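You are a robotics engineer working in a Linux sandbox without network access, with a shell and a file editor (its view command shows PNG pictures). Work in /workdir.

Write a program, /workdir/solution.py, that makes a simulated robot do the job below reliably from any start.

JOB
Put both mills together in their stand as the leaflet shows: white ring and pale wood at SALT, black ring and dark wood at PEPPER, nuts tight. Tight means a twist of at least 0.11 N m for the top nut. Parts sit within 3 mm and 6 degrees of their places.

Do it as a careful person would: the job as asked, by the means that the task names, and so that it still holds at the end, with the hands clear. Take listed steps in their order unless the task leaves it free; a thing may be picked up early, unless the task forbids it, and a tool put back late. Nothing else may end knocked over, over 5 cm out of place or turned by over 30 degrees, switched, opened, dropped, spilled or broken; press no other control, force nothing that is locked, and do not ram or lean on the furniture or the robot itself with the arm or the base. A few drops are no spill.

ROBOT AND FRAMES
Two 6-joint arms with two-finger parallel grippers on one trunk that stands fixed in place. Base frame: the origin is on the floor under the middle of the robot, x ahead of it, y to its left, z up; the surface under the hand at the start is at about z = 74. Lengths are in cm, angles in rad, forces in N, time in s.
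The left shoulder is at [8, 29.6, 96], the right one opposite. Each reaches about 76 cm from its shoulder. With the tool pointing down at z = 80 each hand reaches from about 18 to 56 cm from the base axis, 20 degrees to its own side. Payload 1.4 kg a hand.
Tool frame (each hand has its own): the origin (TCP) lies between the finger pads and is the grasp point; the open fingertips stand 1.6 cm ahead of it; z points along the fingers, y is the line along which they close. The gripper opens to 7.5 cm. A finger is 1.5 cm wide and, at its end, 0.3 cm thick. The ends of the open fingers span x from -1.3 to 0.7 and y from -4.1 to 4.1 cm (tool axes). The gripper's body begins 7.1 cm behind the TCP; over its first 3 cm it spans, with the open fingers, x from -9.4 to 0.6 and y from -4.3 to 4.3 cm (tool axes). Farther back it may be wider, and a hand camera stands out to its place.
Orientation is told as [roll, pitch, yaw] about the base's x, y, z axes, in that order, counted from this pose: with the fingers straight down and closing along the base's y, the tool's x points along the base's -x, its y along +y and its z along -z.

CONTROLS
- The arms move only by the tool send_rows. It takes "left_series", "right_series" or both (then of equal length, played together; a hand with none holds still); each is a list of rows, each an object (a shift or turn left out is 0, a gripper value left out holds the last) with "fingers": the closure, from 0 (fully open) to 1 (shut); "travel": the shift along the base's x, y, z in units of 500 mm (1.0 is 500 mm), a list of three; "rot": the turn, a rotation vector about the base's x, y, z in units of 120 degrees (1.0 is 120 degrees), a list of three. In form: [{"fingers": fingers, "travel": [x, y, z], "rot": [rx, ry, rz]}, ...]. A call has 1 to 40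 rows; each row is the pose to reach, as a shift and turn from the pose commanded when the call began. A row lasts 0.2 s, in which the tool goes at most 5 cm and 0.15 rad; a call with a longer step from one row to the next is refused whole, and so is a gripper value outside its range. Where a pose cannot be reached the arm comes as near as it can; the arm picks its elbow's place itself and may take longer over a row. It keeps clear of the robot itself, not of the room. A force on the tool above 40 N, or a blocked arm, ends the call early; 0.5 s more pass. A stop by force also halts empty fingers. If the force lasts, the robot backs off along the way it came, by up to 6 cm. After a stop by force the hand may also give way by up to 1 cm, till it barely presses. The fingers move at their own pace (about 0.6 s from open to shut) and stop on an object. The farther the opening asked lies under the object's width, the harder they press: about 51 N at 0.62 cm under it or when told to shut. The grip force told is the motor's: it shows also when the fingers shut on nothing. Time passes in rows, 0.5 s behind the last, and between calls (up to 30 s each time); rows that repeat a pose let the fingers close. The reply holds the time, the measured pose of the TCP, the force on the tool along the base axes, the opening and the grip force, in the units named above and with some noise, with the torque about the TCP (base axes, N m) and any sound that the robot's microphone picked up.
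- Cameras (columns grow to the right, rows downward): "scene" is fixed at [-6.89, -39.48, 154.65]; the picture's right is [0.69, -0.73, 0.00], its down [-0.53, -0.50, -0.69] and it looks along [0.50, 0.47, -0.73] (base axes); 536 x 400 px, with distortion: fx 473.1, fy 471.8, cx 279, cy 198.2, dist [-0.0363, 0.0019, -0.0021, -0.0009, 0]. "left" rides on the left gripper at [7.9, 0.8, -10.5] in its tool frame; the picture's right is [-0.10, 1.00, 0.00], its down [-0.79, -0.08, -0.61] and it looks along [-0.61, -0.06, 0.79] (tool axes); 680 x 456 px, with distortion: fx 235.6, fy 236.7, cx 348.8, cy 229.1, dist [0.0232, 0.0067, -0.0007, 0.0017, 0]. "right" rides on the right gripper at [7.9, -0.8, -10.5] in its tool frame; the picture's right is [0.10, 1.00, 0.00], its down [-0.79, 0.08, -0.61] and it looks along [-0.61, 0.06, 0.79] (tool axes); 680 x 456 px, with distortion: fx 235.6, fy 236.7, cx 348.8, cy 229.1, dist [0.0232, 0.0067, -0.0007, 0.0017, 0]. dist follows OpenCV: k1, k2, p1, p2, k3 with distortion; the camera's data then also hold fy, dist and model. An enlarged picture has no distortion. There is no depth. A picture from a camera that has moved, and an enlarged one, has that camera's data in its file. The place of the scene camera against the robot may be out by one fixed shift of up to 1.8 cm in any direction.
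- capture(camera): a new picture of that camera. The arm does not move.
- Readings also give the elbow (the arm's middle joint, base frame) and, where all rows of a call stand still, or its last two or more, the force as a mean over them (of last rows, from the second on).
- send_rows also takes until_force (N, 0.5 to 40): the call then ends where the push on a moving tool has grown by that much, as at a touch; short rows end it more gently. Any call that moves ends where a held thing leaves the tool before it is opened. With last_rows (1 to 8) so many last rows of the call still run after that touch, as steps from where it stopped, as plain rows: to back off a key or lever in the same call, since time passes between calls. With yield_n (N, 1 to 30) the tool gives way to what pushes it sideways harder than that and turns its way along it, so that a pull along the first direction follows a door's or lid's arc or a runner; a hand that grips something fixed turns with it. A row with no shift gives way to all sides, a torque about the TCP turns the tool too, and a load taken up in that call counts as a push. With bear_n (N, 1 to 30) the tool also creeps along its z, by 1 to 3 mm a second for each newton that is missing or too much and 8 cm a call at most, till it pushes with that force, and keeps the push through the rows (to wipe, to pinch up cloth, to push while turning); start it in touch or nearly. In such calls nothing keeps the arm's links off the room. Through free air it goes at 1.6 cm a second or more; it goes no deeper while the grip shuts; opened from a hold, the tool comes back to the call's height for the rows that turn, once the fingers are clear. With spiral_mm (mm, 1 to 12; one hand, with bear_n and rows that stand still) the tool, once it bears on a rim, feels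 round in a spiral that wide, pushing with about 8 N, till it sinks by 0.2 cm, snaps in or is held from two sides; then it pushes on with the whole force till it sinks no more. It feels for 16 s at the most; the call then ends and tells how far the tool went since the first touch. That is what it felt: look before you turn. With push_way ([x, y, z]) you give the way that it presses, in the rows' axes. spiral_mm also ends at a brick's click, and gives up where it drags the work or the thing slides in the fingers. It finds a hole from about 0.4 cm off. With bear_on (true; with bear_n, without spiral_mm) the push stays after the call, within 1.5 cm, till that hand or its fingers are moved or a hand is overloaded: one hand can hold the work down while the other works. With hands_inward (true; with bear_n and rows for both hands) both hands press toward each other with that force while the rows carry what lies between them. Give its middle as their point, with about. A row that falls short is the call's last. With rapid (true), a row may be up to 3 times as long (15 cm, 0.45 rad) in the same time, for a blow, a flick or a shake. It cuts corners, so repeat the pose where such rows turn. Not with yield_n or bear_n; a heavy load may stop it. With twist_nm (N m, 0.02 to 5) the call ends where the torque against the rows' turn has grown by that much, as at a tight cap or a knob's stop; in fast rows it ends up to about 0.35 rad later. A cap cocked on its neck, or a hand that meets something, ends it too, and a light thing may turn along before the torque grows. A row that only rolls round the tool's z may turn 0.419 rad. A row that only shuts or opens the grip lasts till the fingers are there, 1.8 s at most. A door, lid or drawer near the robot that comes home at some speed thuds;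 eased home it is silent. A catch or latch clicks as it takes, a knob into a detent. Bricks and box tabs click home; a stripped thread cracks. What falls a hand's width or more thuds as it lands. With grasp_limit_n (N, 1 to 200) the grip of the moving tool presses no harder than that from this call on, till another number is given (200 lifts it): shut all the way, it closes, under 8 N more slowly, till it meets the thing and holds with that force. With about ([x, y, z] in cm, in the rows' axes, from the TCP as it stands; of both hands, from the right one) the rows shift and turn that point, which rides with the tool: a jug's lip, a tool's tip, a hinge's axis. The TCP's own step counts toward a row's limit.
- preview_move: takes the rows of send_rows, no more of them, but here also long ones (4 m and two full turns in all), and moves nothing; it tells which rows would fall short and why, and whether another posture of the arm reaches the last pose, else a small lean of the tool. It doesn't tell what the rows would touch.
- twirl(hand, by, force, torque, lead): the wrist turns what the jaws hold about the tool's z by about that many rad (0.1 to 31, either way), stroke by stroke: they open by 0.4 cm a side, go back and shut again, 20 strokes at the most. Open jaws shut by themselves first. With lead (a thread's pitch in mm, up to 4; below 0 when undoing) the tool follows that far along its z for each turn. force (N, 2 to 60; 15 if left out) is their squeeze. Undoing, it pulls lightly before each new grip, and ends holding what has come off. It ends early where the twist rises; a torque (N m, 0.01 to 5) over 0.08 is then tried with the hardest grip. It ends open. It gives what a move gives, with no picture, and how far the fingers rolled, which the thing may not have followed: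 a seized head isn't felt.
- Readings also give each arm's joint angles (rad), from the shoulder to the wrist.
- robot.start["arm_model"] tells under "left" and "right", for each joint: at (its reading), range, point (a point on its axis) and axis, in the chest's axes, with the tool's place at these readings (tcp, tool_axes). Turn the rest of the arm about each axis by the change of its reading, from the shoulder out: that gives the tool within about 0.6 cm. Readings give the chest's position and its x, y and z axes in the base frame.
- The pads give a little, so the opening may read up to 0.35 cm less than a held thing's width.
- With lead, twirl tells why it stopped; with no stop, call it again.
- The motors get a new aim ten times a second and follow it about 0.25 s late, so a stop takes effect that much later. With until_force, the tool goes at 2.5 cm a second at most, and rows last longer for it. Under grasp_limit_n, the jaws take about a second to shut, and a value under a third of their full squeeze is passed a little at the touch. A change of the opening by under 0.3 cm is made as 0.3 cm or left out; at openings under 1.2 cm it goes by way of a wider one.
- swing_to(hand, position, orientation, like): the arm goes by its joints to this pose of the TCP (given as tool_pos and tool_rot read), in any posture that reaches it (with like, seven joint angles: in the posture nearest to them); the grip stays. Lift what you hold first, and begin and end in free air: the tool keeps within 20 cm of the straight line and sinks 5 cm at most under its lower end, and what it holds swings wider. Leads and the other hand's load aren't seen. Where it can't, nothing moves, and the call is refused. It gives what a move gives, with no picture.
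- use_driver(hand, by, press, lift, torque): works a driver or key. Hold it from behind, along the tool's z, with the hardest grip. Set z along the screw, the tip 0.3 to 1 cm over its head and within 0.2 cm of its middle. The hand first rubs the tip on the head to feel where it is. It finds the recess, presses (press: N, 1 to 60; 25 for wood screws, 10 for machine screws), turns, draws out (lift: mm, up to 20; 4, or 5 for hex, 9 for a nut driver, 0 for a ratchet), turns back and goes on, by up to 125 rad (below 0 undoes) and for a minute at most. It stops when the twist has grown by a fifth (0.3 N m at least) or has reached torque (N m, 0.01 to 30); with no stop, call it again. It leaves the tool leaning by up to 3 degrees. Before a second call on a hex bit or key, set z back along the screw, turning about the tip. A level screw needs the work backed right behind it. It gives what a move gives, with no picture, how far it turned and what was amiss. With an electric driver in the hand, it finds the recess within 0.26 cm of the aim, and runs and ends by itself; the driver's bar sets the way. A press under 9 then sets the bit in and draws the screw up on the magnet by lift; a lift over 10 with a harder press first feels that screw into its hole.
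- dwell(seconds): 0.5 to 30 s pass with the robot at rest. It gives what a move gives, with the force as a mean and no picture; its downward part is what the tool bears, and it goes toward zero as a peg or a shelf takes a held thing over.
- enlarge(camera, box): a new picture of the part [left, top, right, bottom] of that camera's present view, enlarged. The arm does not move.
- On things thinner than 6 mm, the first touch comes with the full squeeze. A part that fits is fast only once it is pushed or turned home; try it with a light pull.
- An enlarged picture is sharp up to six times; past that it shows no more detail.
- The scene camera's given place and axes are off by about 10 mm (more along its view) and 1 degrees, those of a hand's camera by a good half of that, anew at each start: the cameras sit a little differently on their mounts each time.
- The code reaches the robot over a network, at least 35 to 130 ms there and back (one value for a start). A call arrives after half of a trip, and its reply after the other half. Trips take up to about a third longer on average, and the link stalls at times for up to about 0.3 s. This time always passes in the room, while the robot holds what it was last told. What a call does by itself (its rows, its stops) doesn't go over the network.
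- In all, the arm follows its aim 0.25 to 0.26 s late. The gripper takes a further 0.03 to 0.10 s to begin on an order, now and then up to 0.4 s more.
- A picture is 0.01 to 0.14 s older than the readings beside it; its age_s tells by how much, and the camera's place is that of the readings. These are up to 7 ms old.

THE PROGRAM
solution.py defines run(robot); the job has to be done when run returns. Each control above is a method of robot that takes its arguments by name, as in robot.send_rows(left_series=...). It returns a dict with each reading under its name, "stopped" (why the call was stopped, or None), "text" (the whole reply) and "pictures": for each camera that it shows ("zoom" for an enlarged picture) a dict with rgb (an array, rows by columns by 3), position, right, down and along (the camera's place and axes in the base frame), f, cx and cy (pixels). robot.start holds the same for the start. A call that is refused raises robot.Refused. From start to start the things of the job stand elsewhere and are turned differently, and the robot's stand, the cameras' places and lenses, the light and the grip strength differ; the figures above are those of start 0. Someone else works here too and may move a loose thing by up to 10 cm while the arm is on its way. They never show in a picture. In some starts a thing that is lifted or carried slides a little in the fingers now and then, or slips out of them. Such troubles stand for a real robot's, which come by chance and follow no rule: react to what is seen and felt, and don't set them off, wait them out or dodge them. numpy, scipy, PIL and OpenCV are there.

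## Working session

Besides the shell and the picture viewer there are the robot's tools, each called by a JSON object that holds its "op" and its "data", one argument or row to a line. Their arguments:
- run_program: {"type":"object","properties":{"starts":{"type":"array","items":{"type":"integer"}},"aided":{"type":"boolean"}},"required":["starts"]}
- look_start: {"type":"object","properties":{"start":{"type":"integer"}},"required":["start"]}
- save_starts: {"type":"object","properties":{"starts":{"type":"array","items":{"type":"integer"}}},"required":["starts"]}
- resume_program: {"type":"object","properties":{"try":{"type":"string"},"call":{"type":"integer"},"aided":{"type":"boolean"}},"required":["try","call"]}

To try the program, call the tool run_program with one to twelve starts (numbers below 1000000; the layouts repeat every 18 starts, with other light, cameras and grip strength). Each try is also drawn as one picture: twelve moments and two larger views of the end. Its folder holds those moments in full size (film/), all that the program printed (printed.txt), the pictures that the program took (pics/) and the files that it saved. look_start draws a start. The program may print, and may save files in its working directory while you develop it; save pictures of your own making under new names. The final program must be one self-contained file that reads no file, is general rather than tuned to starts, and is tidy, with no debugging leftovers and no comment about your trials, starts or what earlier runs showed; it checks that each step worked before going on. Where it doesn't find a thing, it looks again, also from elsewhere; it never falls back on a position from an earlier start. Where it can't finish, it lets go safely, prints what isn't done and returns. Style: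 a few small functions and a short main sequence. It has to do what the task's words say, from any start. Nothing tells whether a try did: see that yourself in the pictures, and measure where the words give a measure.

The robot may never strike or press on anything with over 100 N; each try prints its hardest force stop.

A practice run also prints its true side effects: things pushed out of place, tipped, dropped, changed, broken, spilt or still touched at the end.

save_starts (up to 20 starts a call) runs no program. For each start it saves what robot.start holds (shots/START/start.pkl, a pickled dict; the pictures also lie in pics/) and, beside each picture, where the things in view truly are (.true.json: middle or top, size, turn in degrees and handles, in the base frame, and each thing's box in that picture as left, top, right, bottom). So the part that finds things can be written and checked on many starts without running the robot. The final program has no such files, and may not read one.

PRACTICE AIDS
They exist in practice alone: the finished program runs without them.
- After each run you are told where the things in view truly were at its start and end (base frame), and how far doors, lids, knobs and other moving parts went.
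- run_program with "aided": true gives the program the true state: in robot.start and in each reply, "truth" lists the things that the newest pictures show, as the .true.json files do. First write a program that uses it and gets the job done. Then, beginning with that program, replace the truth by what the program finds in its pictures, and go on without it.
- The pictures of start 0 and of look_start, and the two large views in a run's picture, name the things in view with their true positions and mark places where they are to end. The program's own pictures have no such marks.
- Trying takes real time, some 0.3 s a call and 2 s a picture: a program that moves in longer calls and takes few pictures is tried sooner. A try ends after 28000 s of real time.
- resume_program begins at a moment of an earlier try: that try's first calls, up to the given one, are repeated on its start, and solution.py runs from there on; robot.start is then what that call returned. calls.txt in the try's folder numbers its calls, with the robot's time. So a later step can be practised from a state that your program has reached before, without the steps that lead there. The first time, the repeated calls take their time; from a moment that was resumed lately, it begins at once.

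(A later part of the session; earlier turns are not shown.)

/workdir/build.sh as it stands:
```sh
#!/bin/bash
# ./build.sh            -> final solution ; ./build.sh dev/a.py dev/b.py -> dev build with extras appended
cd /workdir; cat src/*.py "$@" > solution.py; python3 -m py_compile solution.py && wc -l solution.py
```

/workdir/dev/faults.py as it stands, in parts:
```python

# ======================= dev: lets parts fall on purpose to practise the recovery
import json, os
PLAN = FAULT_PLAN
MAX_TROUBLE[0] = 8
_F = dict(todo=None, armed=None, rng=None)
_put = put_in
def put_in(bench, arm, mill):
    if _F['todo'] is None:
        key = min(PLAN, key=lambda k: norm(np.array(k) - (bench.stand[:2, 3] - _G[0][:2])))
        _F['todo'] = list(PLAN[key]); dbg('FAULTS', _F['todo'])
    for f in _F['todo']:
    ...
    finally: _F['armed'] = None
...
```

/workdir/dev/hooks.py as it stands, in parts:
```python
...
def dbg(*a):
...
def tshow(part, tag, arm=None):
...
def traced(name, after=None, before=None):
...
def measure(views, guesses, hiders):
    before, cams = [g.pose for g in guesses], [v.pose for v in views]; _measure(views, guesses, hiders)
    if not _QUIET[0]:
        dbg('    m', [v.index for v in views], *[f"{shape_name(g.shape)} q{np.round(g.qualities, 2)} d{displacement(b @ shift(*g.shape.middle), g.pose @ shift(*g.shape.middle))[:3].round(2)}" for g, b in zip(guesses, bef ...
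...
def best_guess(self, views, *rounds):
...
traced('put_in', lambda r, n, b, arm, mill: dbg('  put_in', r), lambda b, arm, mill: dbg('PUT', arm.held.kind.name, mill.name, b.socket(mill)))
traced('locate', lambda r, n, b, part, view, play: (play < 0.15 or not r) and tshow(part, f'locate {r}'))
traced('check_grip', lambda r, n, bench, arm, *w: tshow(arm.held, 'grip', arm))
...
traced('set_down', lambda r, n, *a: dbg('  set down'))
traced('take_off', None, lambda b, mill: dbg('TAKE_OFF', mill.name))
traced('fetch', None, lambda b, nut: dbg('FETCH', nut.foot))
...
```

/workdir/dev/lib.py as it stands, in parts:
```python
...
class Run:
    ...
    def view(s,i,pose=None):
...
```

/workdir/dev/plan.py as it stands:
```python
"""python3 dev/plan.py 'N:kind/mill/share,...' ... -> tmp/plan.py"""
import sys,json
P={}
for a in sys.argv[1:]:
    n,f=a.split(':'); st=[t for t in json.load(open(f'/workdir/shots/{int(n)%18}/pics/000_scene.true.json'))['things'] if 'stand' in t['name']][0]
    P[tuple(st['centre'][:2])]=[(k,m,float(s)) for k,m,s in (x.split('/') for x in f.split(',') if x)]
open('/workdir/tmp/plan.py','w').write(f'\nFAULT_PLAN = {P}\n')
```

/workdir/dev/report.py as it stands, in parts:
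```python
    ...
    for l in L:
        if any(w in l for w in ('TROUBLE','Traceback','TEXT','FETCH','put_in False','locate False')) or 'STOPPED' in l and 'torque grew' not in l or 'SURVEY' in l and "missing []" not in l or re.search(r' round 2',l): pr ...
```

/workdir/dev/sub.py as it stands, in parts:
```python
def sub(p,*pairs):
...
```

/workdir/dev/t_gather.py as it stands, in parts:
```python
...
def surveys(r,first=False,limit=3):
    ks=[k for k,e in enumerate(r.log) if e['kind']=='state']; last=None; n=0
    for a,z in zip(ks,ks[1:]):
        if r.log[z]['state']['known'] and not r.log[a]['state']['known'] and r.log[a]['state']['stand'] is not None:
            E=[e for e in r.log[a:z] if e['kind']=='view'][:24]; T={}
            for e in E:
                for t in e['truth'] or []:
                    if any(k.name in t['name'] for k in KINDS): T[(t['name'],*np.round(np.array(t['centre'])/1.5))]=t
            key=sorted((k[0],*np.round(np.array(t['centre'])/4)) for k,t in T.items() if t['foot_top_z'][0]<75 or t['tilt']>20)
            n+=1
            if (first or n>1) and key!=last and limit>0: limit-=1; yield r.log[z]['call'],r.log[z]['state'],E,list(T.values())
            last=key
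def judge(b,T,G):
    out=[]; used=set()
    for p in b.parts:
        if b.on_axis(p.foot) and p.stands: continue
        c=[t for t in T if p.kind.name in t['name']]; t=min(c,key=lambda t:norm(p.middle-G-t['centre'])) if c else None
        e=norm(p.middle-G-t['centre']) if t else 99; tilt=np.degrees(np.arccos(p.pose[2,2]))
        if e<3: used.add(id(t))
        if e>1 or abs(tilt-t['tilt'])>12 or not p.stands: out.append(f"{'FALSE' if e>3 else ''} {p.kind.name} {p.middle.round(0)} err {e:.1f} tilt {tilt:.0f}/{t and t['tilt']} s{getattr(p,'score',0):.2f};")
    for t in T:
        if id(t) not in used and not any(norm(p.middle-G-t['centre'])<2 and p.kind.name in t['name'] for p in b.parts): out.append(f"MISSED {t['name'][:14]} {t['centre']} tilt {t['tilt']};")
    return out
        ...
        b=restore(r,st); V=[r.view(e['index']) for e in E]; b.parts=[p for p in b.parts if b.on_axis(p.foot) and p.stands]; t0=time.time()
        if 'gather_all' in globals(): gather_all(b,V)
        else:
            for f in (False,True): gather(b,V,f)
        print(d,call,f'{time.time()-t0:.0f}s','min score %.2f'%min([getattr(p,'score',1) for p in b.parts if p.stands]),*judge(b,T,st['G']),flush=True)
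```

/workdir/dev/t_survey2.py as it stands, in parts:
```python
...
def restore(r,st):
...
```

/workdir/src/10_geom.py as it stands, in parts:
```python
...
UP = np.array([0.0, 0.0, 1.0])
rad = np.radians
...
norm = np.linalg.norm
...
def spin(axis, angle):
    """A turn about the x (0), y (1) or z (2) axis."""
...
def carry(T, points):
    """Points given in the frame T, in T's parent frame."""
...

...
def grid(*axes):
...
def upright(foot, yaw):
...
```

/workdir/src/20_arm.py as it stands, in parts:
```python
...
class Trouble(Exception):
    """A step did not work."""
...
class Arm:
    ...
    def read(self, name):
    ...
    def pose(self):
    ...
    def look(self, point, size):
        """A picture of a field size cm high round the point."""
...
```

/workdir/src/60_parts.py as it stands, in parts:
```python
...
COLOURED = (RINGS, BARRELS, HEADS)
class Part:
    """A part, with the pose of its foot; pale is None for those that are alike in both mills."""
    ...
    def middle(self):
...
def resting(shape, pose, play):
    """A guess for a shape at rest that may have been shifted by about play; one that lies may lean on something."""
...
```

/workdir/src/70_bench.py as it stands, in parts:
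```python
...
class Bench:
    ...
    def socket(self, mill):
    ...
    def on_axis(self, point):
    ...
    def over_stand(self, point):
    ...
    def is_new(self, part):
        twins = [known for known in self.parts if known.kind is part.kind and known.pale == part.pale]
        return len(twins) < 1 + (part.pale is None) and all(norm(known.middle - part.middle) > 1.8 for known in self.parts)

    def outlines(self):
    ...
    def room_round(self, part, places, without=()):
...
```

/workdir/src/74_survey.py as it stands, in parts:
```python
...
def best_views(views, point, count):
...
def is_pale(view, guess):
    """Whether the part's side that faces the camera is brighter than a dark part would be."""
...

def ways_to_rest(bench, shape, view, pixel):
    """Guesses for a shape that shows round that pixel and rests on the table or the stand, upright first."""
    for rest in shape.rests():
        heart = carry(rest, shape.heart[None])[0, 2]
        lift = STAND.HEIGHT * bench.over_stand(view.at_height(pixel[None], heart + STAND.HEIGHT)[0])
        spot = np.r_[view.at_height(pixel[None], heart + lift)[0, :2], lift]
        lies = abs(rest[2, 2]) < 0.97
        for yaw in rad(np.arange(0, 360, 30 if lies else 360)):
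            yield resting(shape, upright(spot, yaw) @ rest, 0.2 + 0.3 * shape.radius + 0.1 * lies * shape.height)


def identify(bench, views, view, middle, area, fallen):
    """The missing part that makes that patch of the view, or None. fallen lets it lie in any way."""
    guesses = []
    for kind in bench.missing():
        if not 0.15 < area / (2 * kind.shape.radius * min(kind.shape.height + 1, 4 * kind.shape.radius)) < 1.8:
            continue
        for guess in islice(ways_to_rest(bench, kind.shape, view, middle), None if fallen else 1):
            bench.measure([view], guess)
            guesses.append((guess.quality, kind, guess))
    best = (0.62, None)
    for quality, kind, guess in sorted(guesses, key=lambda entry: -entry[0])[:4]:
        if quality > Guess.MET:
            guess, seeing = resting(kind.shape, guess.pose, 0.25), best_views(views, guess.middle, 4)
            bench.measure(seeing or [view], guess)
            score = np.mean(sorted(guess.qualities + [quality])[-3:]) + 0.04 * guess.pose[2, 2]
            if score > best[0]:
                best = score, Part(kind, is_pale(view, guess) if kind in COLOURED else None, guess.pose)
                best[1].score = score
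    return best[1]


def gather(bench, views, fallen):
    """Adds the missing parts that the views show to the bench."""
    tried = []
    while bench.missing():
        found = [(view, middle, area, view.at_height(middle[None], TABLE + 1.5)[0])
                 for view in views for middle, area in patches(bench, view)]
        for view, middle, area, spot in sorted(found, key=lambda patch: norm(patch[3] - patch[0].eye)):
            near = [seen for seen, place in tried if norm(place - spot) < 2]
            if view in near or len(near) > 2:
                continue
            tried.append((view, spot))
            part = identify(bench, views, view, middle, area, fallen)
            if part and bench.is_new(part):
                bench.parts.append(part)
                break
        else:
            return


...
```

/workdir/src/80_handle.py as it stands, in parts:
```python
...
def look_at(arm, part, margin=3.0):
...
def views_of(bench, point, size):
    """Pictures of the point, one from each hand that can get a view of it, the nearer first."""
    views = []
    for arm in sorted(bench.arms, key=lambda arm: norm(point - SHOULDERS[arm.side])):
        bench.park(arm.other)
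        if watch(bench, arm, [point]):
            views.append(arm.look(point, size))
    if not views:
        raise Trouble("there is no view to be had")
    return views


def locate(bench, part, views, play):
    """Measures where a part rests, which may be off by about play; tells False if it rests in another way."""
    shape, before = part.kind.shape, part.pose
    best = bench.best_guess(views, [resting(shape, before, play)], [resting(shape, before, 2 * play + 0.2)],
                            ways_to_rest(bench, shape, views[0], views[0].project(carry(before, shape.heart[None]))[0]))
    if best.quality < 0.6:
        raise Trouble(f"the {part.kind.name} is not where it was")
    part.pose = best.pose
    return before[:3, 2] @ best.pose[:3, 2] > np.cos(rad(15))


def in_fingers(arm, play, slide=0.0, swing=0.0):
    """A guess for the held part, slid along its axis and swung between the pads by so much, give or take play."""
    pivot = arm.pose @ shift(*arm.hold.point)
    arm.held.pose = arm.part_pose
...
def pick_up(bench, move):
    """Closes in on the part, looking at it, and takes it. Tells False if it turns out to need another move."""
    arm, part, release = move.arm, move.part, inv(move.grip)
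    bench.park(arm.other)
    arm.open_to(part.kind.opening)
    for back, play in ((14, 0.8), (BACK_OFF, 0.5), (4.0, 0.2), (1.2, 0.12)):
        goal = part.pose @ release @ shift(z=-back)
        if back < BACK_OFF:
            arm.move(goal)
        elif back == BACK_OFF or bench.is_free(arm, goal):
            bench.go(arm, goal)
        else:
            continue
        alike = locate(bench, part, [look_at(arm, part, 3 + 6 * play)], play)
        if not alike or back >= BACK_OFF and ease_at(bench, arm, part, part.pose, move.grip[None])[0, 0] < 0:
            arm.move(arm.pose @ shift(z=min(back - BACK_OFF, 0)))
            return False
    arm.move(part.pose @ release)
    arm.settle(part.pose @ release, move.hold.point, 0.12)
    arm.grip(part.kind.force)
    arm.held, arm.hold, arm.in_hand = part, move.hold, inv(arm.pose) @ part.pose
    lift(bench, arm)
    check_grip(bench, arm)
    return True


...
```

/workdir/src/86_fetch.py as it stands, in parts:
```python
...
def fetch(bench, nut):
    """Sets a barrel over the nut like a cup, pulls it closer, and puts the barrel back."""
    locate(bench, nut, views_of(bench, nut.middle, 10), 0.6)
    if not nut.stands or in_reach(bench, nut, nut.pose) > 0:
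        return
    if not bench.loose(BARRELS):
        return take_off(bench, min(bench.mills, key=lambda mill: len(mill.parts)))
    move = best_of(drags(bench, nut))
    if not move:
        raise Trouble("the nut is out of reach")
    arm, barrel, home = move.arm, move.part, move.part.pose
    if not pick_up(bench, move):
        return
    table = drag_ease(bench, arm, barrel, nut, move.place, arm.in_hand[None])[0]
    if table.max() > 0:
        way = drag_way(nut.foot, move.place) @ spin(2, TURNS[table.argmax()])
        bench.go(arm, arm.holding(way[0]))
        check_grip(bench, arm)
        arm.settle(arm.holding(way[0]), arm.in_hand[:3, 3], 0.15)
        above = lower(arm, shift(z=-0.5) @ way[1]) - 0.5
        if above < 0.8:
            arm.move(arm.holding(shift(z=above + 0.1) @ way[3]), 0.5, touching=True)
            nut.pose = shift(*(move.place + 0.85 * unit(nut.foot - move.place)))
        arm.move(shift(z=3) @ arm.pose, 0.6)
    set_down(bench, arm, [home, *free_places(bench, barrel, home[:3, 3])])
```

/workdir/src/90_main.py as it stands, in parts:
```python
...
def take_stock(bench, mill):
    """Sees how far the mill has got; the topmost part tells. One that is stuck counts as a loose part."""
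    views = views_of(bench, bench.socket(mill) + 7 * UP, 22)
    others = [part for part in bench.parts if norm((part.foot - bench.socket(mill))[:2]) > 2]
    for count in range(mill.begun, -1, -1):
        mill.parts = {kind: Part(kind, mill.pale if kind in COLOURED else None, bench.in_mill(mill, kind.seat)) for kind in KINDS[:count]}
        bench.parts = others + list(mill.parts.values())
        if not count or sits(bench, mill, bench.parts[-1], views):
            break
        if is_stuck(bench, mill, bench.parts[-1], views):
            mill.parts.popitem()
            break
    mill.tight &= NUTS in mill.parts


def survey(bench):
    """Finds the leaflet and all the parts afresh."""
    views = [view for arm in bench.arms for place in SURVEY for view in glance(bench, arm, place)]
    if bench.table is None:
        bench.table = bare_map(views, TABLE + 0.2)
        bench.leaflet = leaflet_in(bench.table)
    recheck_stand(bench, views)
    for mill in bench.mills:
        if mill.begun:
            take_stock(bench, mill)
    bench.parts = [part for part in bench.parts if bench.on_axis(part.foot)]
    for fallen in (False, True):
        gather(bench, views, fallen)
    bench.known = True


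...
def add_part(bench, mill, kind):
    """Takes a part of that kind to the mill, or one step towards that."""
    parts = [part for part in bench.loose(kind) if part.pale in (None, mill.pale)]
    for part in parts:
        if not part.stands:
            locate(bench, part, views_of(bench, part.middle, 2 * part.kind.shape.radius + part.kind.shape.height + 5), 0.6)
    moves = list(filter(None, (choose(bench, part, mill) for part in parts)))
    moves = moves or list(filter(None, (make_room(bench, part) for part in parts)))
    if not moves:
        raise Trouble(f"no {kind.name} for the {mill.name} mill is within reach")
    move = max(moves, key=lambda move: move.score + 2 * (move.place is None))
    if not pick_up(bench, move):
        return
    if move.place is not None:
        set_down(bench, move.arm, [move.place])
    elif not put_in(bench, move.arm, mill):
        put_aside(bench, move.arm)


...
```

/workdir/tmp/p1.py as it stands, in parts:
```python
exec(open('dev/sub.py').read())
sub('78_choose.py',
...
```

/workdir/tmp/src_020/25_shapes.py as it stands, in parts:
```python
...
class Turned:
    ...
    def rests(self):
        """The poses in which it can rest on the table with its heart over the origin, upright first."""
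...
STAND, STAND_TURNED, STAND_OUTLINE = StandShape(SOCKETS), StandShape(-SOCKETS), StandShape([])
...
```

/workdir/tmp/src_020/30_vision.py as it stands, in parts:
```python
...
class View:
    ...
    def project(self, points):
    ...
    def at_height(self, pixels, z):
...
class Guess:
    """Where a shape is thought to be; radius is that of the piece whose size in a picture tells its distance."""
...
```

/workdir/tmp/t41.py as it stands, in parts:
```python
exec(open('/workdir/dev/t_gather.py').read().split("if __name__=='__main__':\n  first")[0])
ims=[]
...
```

View /workdir/tmp/a.png

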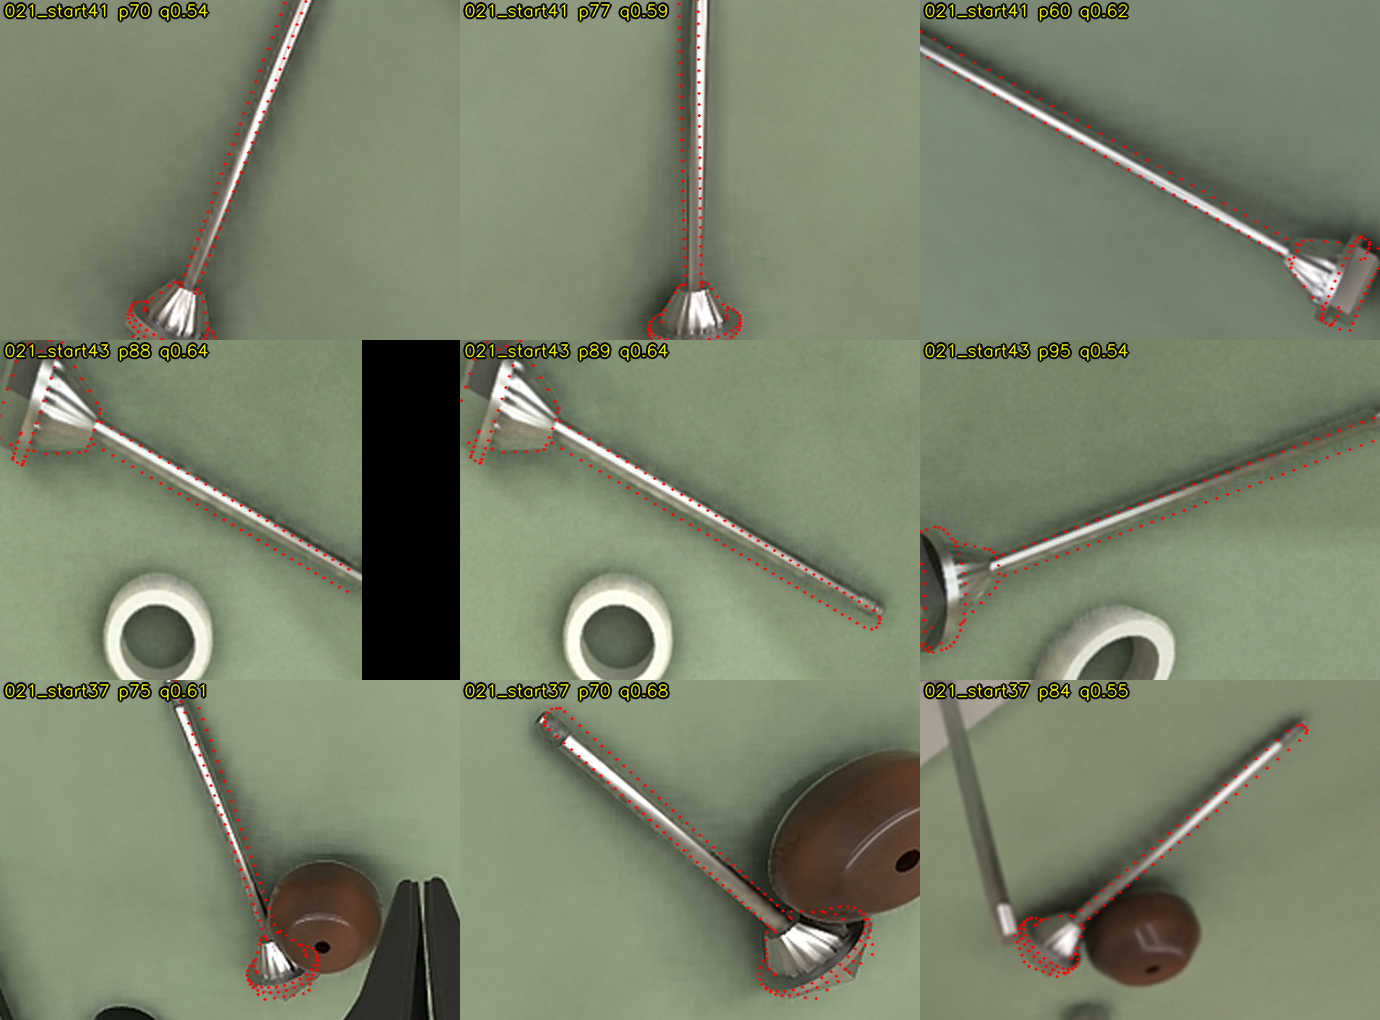

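```bash
cd /workdir && for s in 41 43 37; do echo == $s; awk '/DROP spindle/{f=1} f' runs/021_start$s/log.txt | grep -A9 "PICK spindle" | grep -v "TEXT\|SURVEY" | cut -c1-170 | head -34 | grep "PICK\| b \|grip\|locate\|set down"; done
```

```text
== 41
[ 154 p 84  241.5] PICK spindle right [61.14 -6.09 74.  ] angle 40.0 score 5.6 to None
[ 157 p 85  258.0]     b [84] SPINDLE round 0 q [0.85] d [-0.06  0.13  0.  ] turn 0 all [0.85, 0.85]
[ 159 p 86  260.1]     b [85] SPINDLE round 0 q [0.87] d [ 0.02 -0.09 -0.  ] turn 0 all [0.87, 0.87]
[ 161 p 87  261.3]     b [86] SPINDLE round 0 q [0.89] d [-0.04 -0.03 -0.01] turn 0 all [0.89, 0.89]
[ 163 p 88  262.8]     b [87] SPINDLE round 0 q [0.87] d [-0.01  0.01  0.01] turn 0 all [0.87, 0.87]
[ 163 p 88  262.8]   locate True spindle foot [61.06 -6.07 73.99] ax [-0.1 -0.1] | err [-0.1  -0.12 -0.01] z 74.0 tilt 0 yaw -88.0 myyaw 1.3
[ 167 p 89  267.8]     b [88] SPINDLE round 0 q [0.81] d [ 0.04 -0.03 -0.01] turn 1 all [0.81, 0.81]
[ 167 p 89  267.8]   grip    spindle foot [60.71 -6.22 76.37] ax [ 0.1 -0.2] | err [-0.02 -0.08  0.07] z 76.2 tilt 1 yaw -88.0 myyaw 1.7 | w 0.48 F [ 0  1 -2]
[ 414 p225  669.7] PICK spindle right [ 43.25 -12.91  75.87] angle 52.0 score 4.5 to [ 32. -18.  74.]
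[ 417 p226  692.0]     b [225] SPINDLE round 1 q [0.87] d [0.2  0.23 0.1 ] turn 1 all [0.66, 0.87]
[ 419 p227  693.2]     b [226] SPINDLE round 0 q [0.87] d [ 0.   -0.1  -0.05] turn 1 all [0.87, 0.84]
[ 421 p228  694.7]     b [227] SPINDLE round 0 q [0.89] d [ 0.03 -0.01  0.04] turn 0 all [0.89, 0.9]
[ 421 p228  694.7]   locate True spindle foot [ 43.52 -12.87  75.9 ] ax [-55. -15.] | err [0.17 0.01 0.05] z 71.8 tilt 96 yaw 98.0 myyaw 40.3
[ 425 p229  699.5]     b [228] SPINDLE round 0 q [0.9] d [-0.07 -0.07 -0.05] turn 0 all [0.9, 0.85]
[ 425 p229  699.5]   grip    spindle foot [ 42.88 -13.2   77.93] ax [-55.1 -15. ] | err [ 0.03 -0.03  0.02] z 74.2 tilt 95 yaw 99.0 myyaw 42.0 | w 0.55 F [-1 -1 -3]
[ 432 p229  715.6]   set down
[ 432 p229  715.6] PICK spindle left [ 32. -18.  74.] angle 40.0 score 5.6 to None
[ 436 p230  727.4]     b [229] SPINDLE round 0 q [0.86] d [ 0.28  0.07 -0.01] turn 0 all [0.86, 0.87]
[ 438 p231  729.5]     b [230] SPINDLE round 0 q [0.87] d [ 0.03 -0.04  0.  ] turn 0 all [0.87, 0.87]
[ 440 p232  730.7]     b [231] SPINDLE round 0 q [0.86] d [-0.   -0.02  0.01] turn 0 all [0.86, 0.86]
[ 442 p233  732.2]     b [232] SPINDLE round 0 q [0.82] d [ 0.03 -0.02  0.04] turn 0 all [0.82, 0.82]
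[ 442 p233  732.2]   locate True spindle foot [ 32.32 -18.04  74.03] ax [0.2 0.2] | err [-0.11 -0.05  0.03] z 74.0 tilt 0 yaw 94.0 myyaw 129.7
[ 447 p234  737.6]     b [233] SPINDLE round 0 q [0.82] d [0.05 0.   0.01] turn 1 all [0.82, 0.82]
[ 447 p234  737.6]   grip    spindle foot [ 32.15 -17.87  76.05] ax [0.4 0.2] | err [-0.15 -0.18  0.15] z 75.9 tilt 1 yaw 94.0 myyaw 129.5 | w 0.5 F [ 0  0 -3]
== 43
[ 211 p104  326.8] PICK spindle left [ 29.64 -19.06  75.84] angle 52.0 score 3.1 to [22.  0. 74.]
[ 215 p105  361.5]     b [104] SPINDLE round 1 q [0.81] d [-0.38 -0.19  0.02] turn 1 all [0.77, 0.81]
[ 217 p106  363.7]     b [105] SPINDLE round 0 q [0.86] d [ 0.07 -0.07 -0.07] turn 1 all [0.86, 0.84]
[ 219 p107  365.0]     b [106] SPINDLE round 0 q [0.85] d [-0.05 -0.08 -0.04] turn 0 all [0.85, 0.85]
[ 221 p108  366.4]     b [107] SPINDLE round 0 q [0.86] d [0.04 0.05 0.01] turn 1 all [0.86, 0.87]
[ 221 p108  366.4]   locate True spindle foot [ 29.41 -19.33  75.76] ax [-18.7  53.8] | err [-0.04 -0.48 -0.16] z 71.8 tilt 96 yaw 25.0 myyaw -70.8
[ 225 p109  371.3]     b [108] SPINDLE round 0 q [0.88] d [-0.07  0.03  0.  ] turn 1 all [0.88, 0.84]
[ 225 p109  371.3]   grip    spindle foot [ 29.27 -19.11  78.07] ax [-19.2  53.7] | err [-0.04 -0.48 -0.01] z 74.2 tilt 95 yaw 24.0 myyaw -71.0 | w 0.51 F [ 2 -3 -3]
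[ 232 p109  387.6]   set down
[ 232 p109  387.6] PICK spindle left [22.  0. 74.] angle 50.0 score 5.1 to None
[ 235 p110  395.2]     b [109] SPINDLE round 0 q [0.83] d [ 0.59 -0.25 -0.01] turn 0 all [0.83, 0.83]
[ 237 p111  397.3]     b [110] SPINDLE round 0 q [0.8] d [-0.04  0.   -0.01] turn 0 all [0.8, 0.8]
[ 239 p112  398.5]     b [111] SPINDLE round 0 q [0.82] d [-0.03 -0.03  0.02] turn 0 all [0.82, 0.82]
[ 241 p113  399.9]     b [112] SPINDLE round 0 q [0.8] d [ 0.01  0.01 -0.04] turn 0 all [0.8, 0.8]
[ 241 p113  399.9]   locate True spindle foot [22.51 -0.28 73.97] ax [0.1 0. ] | err [-0.05 -0.07 -0.03] z 74.0 tilt 0 yaw 68.0 myyaw -159.3
[ 245 p114  404.6]     b [113] SPINDLE round 0 q [0.79] d [ 0.06 -0.06 -0.02] turn 1 all [0.79, 0.72]
[ 245 p114  404.6]   grip    spindle foot [22.35 -0.3  76.3 ] ax [0.6 0.9] | err [-0.04 -0.17  0.  ] z 76.3 tilt 0 yaw 68.0 myyaw -159.6 | w 0.51 F [ 0  0 -2]
== 37
```

```bash
cd /workdir && cat > tmp/p2.py <<'E'
exec(open('dev/sub.py').read())
sub('74_survey.py',
("""                best[1].score = score
""",""),
('''def ways_to_rest(bench, shape, view, pixel):
    """Guesses for a shape that shows round that pixel and rests on the table or the stand, upright first."""
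    for rest in shape.rests():
        heart = carry(rest, shape.heart[None])[0, 2]
        lift = STAND.HEIGHT * bench.over_stand(view.at_height(pixel[None], heart + STAND.HEIGHT)[0])
        spot = np.r_[view.at_height(pixel[None], heart + lift)[0, :2], lift]
        lies = abs(rest[2, 2]) < 0.97
        for yaw in rad(np.arange(0, 360, 30 if lies else 360)):
            yield resting(shape, upright(spot, yaw) @ rest, 0.2 + 0.3 * shape.radius + 0.1 * lies * shape.height)
''',
'''def ways_to_rest(bench, shape, view, pixel, heights=(0,)):
    """Guesses for a shape that rests on the table or the stand, upright first. Its heart shows round that pixel or,
    if it lies, a point of its axis at one of the heights over its heart."""
    for rest in shape.rests():
        lies = abs(rest[2, 2]) < 0.97
        for yaw, height in grid(rad(np.arange(0, 360, 30)), heights) if lies else [(0, 0)]:
            point = carry(spin(2, yaw) @ rest, (shape.heart + height * UP)[None])[0]
            low, high = (np.r_[(view.at_height(pixel[None], point[2] + z)[0] - point)[:2], z] for z in (0, STAND.HEIGHT))
            yield resting(shape, upright(high if bench.over_stand(high) else low, yaw) @ rest,
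                          0.2 + 0.3 * shape.radius + 0.1 * lies * shape.height)


def likeness(bench, views, part):
    """Measures a part in the views that show it best; tells how well its outline was met there."""
    guess = resting(part.kind.shape, part.pose, 0.25)
    bench.measure(best_views(views, part.middle, 4), guess)
    part.pose = guess.pose
    return np.mean(sorted(guess.qualities or [0])[-2:]) + 0.04 * guess.pose[2, 2]
'''),
('''        if not 0.15 < area / (2 * kind.shape.radius * min(kind.shape.height + 1, 4 * kind.shape.radius)) < 1.8:
            continue
        for guess in islice(ways_to_rest(bench, kind.shape, view, middle), None if fallen else 1):
            bench.measure([view], guess)
            guesses.append((guess.quality, kind, guess))
    best = (0.62, None)
    for quality, kind, guess in sorted(guesses, key=lambda entry: -entry[0])[:4]:
        if quality > Guess.MET:
            guess, seeing = resting(kind.shape, guess.pose, 0.25), best_views(views, guess.middle, 4)
            bench.measure(seeing or [view], guess)
            score = np.mean(sorted(guess.qualities + [quality])[-3:]) + 0.04 * guess.pose[2, 2]
            if score > best[0]:
                best = score, Part(kind, is_pale(view, guess) if kind in COLOURED else None, guess.pose)
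    return best[1]
''',
'''        if not 0.15 - 0.1 * fallen < area / (2 * kind.shape.radius * min(kind.shape.height + 1, 4 * kind.shape.radius)) < 1.8:
            continue
        ways = ways_to_rest(bench, kind.shape, view, middle, (0, 4, 8) if kind is SPINDLES else (0,))
        for guess in islice(ways, None if fallen else 1):
            bench.measure([view], guess)
            guesses.append((guess.quality, kind, guess))
    best = (Guess.MET if fallen else 0.64, None)
    for quality, kind, guess in sorted(guesses, key=lambda entry: -entry[0])[:4]:
        if quality > Guess.MET:
            part = Part(kind, is_pale(view, guess) if kind in COLOURED else None, guess.pose)
            best = max(best, ((2 * likeness(bench, views, part) + quality) / 3, part), key=lambda entry: entry[0])
    return best[1]
'''),
('''    """Adds the missing parts that the views show to the bench."""''',
 '''    """Adds the missing parts that the views show to the bench; those that seem to have fallen get a closer look."""'''),
('''            if part and bench.is_new(part):''','''            if part and bench.is_new(part) and (not fallen or inspect(bench, part)):'''),
)
sub('80_handle.py',
('''def locate(bench, part, views, play):
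    """Measures where a part rests, which may be off by about play; tells False if it rests in another way."""
    shape, before = part.kind.shape, part.pose
    best = bench.best_guess(views, [resting(shape, before, play)], [resting(shape, before, 2 * play + 0.2)],
                            ways_to_rest(bench, shape, views[0], views[0].project(carry(before, shape.heart[None]))[0]))
    if best.quality < 0.6:
        raise Trouble(f"the {part.kind.name} is not where it was")
    part.pose = best.pose
    return before[:3, 2] @ best.pose[:3, 2] > np.cos(rad(15))
''',
'''def locate(bench, part, views, play):
    """Measures where and how a part rests, which may be off by about play; tells how well its outline was met."""
    shape = part.kind.shape
    best = bench.best_guess(views, [resting(shape, part.pose, play)], [resting(shape, part.pose, 2 * play + 0.2)],
                            ways_to_rest(bench, shape, views[0], views[0].project(carry(part.pose, shape.heart[None]))[0]))
    part.pose = best.pose
    return best.quality


def inspect(bench, part):
    """Measures a part from both sides; tells whether it is really there."""
    shape = part.kind.shape
    return locate(bench, part, views_of(bench, part.middle, 2 * shape.radius + shape.height + 5), 0.6) > 0.7
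'''),
('''        alike = locate(bench, part, [look_at(arm, part, 3 + 6 * play)], play)
        if not alike or back''','''        axis = part.pose[:3, 2]
        if locate(bench, part, [look_at(arm, part, 3 + 6 * play)], play) < 0.6:
            bench.parts.remove(part)
            raise Trouble(f"the {part.kind.name} is not where it was")
        if axis @ part.pose[:3, 2] < np.cos(rad(15)) or back'''))
sub('86_fetch.py',
('''    locate(bench, nut, views_of(bench, nut.middle, 10), 0.6)
''','''    if not inspect(bench, nut):
        raise Trouble("the nut is not where it was")
'''))
sub('90_main.py',
('''    for part in parts:
        if not part.stands:
            locate(bench, part, views_of(bench, part.middle, 2 * part.kind.shape.radius + part.kind.shape.height + 5), 0.6)
''',''),
('''    bench.parts = [part for part in bench.parts if bench.on_axis(part.foot)]
''','''    bench.parts = [part for part in bench.parts if bench.on_axis(part.foot) or part.stands and likeness(bench, views, part) > 0.66]
'''),
('''"""Finds the leaflet and all the parts afresh."""''','''"""Looks over the table for the leaflet and all the parts."""'''))
E
python3 tmp/p2.py
python3 - <<'E'
s=open('/workdir/dev/t_gather.py').read()
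s=s.replace("limit-=1; yield r.log[z]['call'],r.log[z]['state'],E,list(T.values())","limit-=1; yield r.log[z]['call'],dict(r.log[z]['state'],before=r.log[a]['state']),E,list(T.values())")
s=s.replace("""        if 'gather_all' in globals(): gather_all(b,V)
        else:
            for f in (False,True): gather(b,V,f)
""","""        old=[p for p in restore(r,st['before']).parts if not b.on_axis(p.foot)]; b.parts+=old; INS=[]
        L=[likeness(b,V,p) for p in old if p.stands]; b.parts=[p for p in b.parts if b.on_axis(p.foot)]+[p for p,l in zip([p for p in old if p.stands],L) if l>.66]
        def inspect(b,p):
            e=min([norm(p.middle-st['G']-t['centre']) for t in T if p.kind.name in t['name']] or [99]); INS.append(f"{p.kind.name}{p.middle[:2].round(0)}e{e:.1f}"); return e<2.5
        for f in (False,True): gather(b,V,f)
""").replace("'min score %.2f'%min([getattr(p,'score',1) for p in b.parts if p.stands])","'kept',np.round(sorted(L)[:3],2),INS").replace(" s{getattr(p,'score',0):.2f}","")
open('/workdir/dev/t_gather.py','w').write(s)
E
export OMP_NUM_THREADS=1 OPENBLAS_NUM_THREADS=1
(timeout 550 python3 dev/t_gather.py first 020/{1,2,4,6,9,11,12,13,14,16,17,22} 021/{36,37,38,39,41,42,43,44,46,50,51,53} 018/{1,3,7,10,15,31} 017/{0,5,8} > tmp/g0.txt 2>&1 &); timeout 550 python3 dev/t_gather.py 021/{36,37,39,41,42,43,44,46,50,51,53} > tmp/g1.txt 2>&1; sleep 20; grep -v "kept \[\] \[\]$" tmp/g0.txt tmp/g1.txt | cut -c12-300; wc -l tmp/g0.txt
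```

```text
020/13 95 7s kept [] ['barrel[ 14. -57.]e0.2']  barrel [ 14. -57.  77.] err 0.2 tilt 92/92;
021/36 157 8s kept [0.26 0.73 0.79] ['spindle[55. 27.]e1.2']  spindle [55. 27. 77.] err 1.2 tilt 97/83;
021/36 242 7s kept [0.69 0.78 0.91] ['spindle[55. 27.]e1.1'] FALSE nut [62. 23. 75.] err 17.6 tilt 0/0;  spindle [55. 27. 77.] err 1.1 tilt 98/83; MISSED top nut [55.3, 39.5, 74.9] tilt 0;
021/37 194 15s kept [0.31 0.84 0.84] ['spindle[45. 25.]e0.3']  spindle [45. 25. 75.] err 0.3 tilt 92/96;
021/39 277 2s kept [0.18 0.84 0.9 ] []
021/39 682 1s kept [0.29] []
021/39 773 0s kept [0.13] [] MISSED top nut [38.9, 3.8, 75.0] tilt 90;
021/41 154 8s kept [0.14 0.76 0.77] ['spindle[ 36. -15.]e0.1']  spindle [ 36. -15.  75.] err 0.1 tilt 96/96;
021/41 234 7s kept [0.72 0.73 0.91] ['spindle[ 36. -15.]e0.1']  spindle [ 36. -15.  75.] err 0.1 tilt 96/96;
021/41 592 4s kept [0.09 0.79 0.79] ['barrel[36. 26.]e0.2']  barrel [36. 26. 77.] err 0.2 tilt 92/92;
021/42 224 2s kept [0.18 0.72 0.77] []
021/42 467 5s kept [0.17 0.7  0.72] ['head[50. 42.]e0.5']  head [50. 42. 76.] err 0.5 tilt 124/124;
021/43 211 15s kept [0.26 0.77 0.79] ['spindle[ 28. -15.]e3.4', 'spindle[ 27. -12.]e0.3']  spindle [ 27. -12.  75.] err 0.3 tilt 96/96;
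021/43 439 3s kept [0.32 0.75 0.85] ['barrel[65. 22.]e0.2']  barrel [65. 22. 77.] err 0.2 tilt 91/92;
021/44 267 2s kept [0.15 0.85 0.85] []
021/46 243 2s kept [0.14 0.78 0.8 ] []
021/46 380 25s kept [0.15 0.81 0.85] ['barrel[43. 15.]e1.0', 'ring[39. 14.]e9.7', 'ring[38. 15.]e10.5', 'spindle[76.  6.]e33.2', 'spindle[76. 15.]e28.2']  barrel [43. 15. 77.] err 1.0 tilt 103/104; MISSED mill spindle [43.5, 14.7, 77.1] tilt 96; MISSED grinding ring [48.9, 15.0, 77.8] til
021/50 446 8s kept [0.18 0.74 0.81] [] MISSED mill head [10.4, -3.5, 76.4] tilt 103;
021/51 157 7s kept [0.12 0.74 0.77] ['spindle[42.  5.]e0.2']  spindle [42.  5. 77.] err 0.2 tilt 99/99;
021/51 239 7s kept [0.7  0.78 0.96] ['spindle[42.  5.]e0.2']  spindle [42.  5. 77.] err 0.2 tilt 99/99;
021/53 234 2s kept [0.51 0.76 0.79] []
021/53 398 4s kept [0.18 0.33 0.78] ['barrel[ 51. -28.]e0.3']  barrel [ 51. -28.  76.] err 0.3 tilt 92/92;
26 tmp/g0.txt
```

```bash
cd /workdir && cat > tmp/p3.py <<'E'
exec(open('dev/sub.py').read())
sub('80_handle.py',
('''    if not views:
        raise Trouble("there is no view to be had")
''',''),
('''    shape = part.kind.shape
    return locate(bench, part, views_of(bench, part.middle, 2 * shape.radius + shape.height + 5), 0.6) > 0.7
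''','''    views = views_of(bench, part.middle, 2 * part.kind.shape.radius + part.kind.shape.height + 5)
    return bool(views) and locate(bench, part, views, 0.6) > 0.7
'''))
sub('90_main.py',
('''    others = [part for part in bench.parts if norm((part.foot - bench.socket(mill))[:2]) > 2]
''','''    if not views:
        raise Trouble(f"there is no view of the {mill.name} mill")
    others = [part for part in bench.parts if norm((part.foot - bench.socket(mill))[:2]) > 2]
'''))
sub('70_bench.py',
('''        return len(twins) < 1 + (part.pale is None) and all(norm(known.middle - part.middle) > 1.8 for known in self.parts)
''','''        apart = all(norm(known.middle - part.middle) > 1.8 for known in self.parts) and self.room_round(part, part.pose) > -1.7
        return len(twins) < 1 + (part.pale is None) and apart
'''))
sub('/workdir/dev/hooks.py',
("(play < 0.15 or not r) and tshow(part, f'locate {r}'))","(play < 0.15 or r < 0.6) and tshow(part, f'locate {r:.2f}'))\ntraced('inspect', lambda r, n, b, part: (tshow(part, f'INSPECT {r}'), _QUIET.__setitem__(0, _QUIET[0] + 1)), lambda *a: _QUIET.__setitem__(0, _QUIET[0] - 1))"),
("traced('take_off'","traced('make_room', lambda r, n, b, part: dbg('MAKE_ROOM', part.kind.name, bool(r)))\ntraced('likeness', lambda r, n, b, v, part: _QUIET.__setitem__(0, _QUIET[0] - 1), lambda *a: _QUIET.__setitem__(0, _QUIET[0] + 1))\ntraced('take_off'"),
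("    if not _QUIET[0]:","    if _QUIET[0] <= 0:"))
sub('/workdir/dev/report.py',("'FETCH','put_in False','locate False'","'FETCH','put_in False','INSPECT','MAKE_ROOM','TAKE_OFF'"))
E
python3 tmp/p3.py; export OMP_NUM_THREADS=1 OPENBLAS_NUM_THREADS=1
./build.sh dev/hooks.py; (timeout 550 python3 dev/t_gather.py 021/{36,46,51,42} > tmp/g1.txt 2>&1 &) ; time python3 dev/fake.py 13 30 | tail -3; grep -c . tmp/fake/log.txt; grep "TROUBLE\|Trace\|FETCH\|INSPECT" tmp/fake/log.txt | cut -c1-200; cut -c1-250 tmp/g1.txt
```

```text
2194 solution.py
The salt mill is together and tight.
The pepper mill is together and tight.
clock 710.6000000000009
268
[ 204 p 86  252.6] FETCH [ 78.1 -18.1  74. ]
[ 210 p 88  277.6]   INSPECT True nut foot [ 78.1 -18.1  74. ] ax [ 0. -0.] | err [-0.  0.  0.] z 74.0 tilt 0 yaw -116.0
021/36 157 11s kept [0.26 0.73 0.79] ['spindle[55. 27.]e1.2']  spindle [55. 27. 77.] err 1.2 tilt 97/83;
021/36 242 7s kept [0.69 0.78 0.91] ['spindle[55. 27.]e1.1'] FALSE nut [62. 23. 75.] err 17.6 tilt 0/0;  spindle [55. 27. 77.] err 1.1 tilt 98/83; MISSED top nut [55.3, 39.5, 74.9] tilt 0;
021/46 243 1s kept [0.14 0.78 0.8 ] []
real	0m22.251s
user	0m17.992s
sys	0m0.464s
```

```bash
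cd /workdir && cut -c1-250 tmp/g1.txt | tail -4; python3 dev/plan.py '0:barrel/salt/0.1,nut/pepper/0.15' '1:spindle/salt/0.1,head/pepper/0.15' '2:ring/salt/0.2,barrel/pepper/0.2' '3:spindle/pepper/0.2,nut/salt/0.1' '4:ring/pepper/0.25,barrel/salt/0.15' '5:head/salt/0.2,nut/salt/0.25' '6:spindle/salt/0.15,barrel/pepper/0.1' '7:ring/salt/0.15,head/salt/0.1' '8:barrel/salt/0.2,nut/pepper/0.2' '10:spindle/pepper/0.1,ring/salt/0.3' '12:barrel/pepper/0.15,head/pepper/0.25' '15:ring/pepper/0.1,nut/salt/0.15' && ./build.sh dev/hooks.py tmp/plan.py dev/faults.py; rm -rf tmp/src_022; cp -r src tmp/src_022
```

```text
021/36 157 11s kept [0.26 0.73 0.79] ['spindle[55. 27.]e1.2']  spindle [55. 27. 77.] err 1.2 tilt 97/83;
021/36 242 7s kept [0.69 0.78 0.91] ['spindle[55. 27.]e1.1'] FALSE nut [62. 23. 75.] err 17.6 tilt 0/0;  spindle [55. 27. 77.] err 1.1 tilt 98/83; MISSED top nut [55.3, 39.5, 74.9] tilt 0;
021/46 243 1s kept [0.14 0.78 0.8 ] []
2220 solution.py
```

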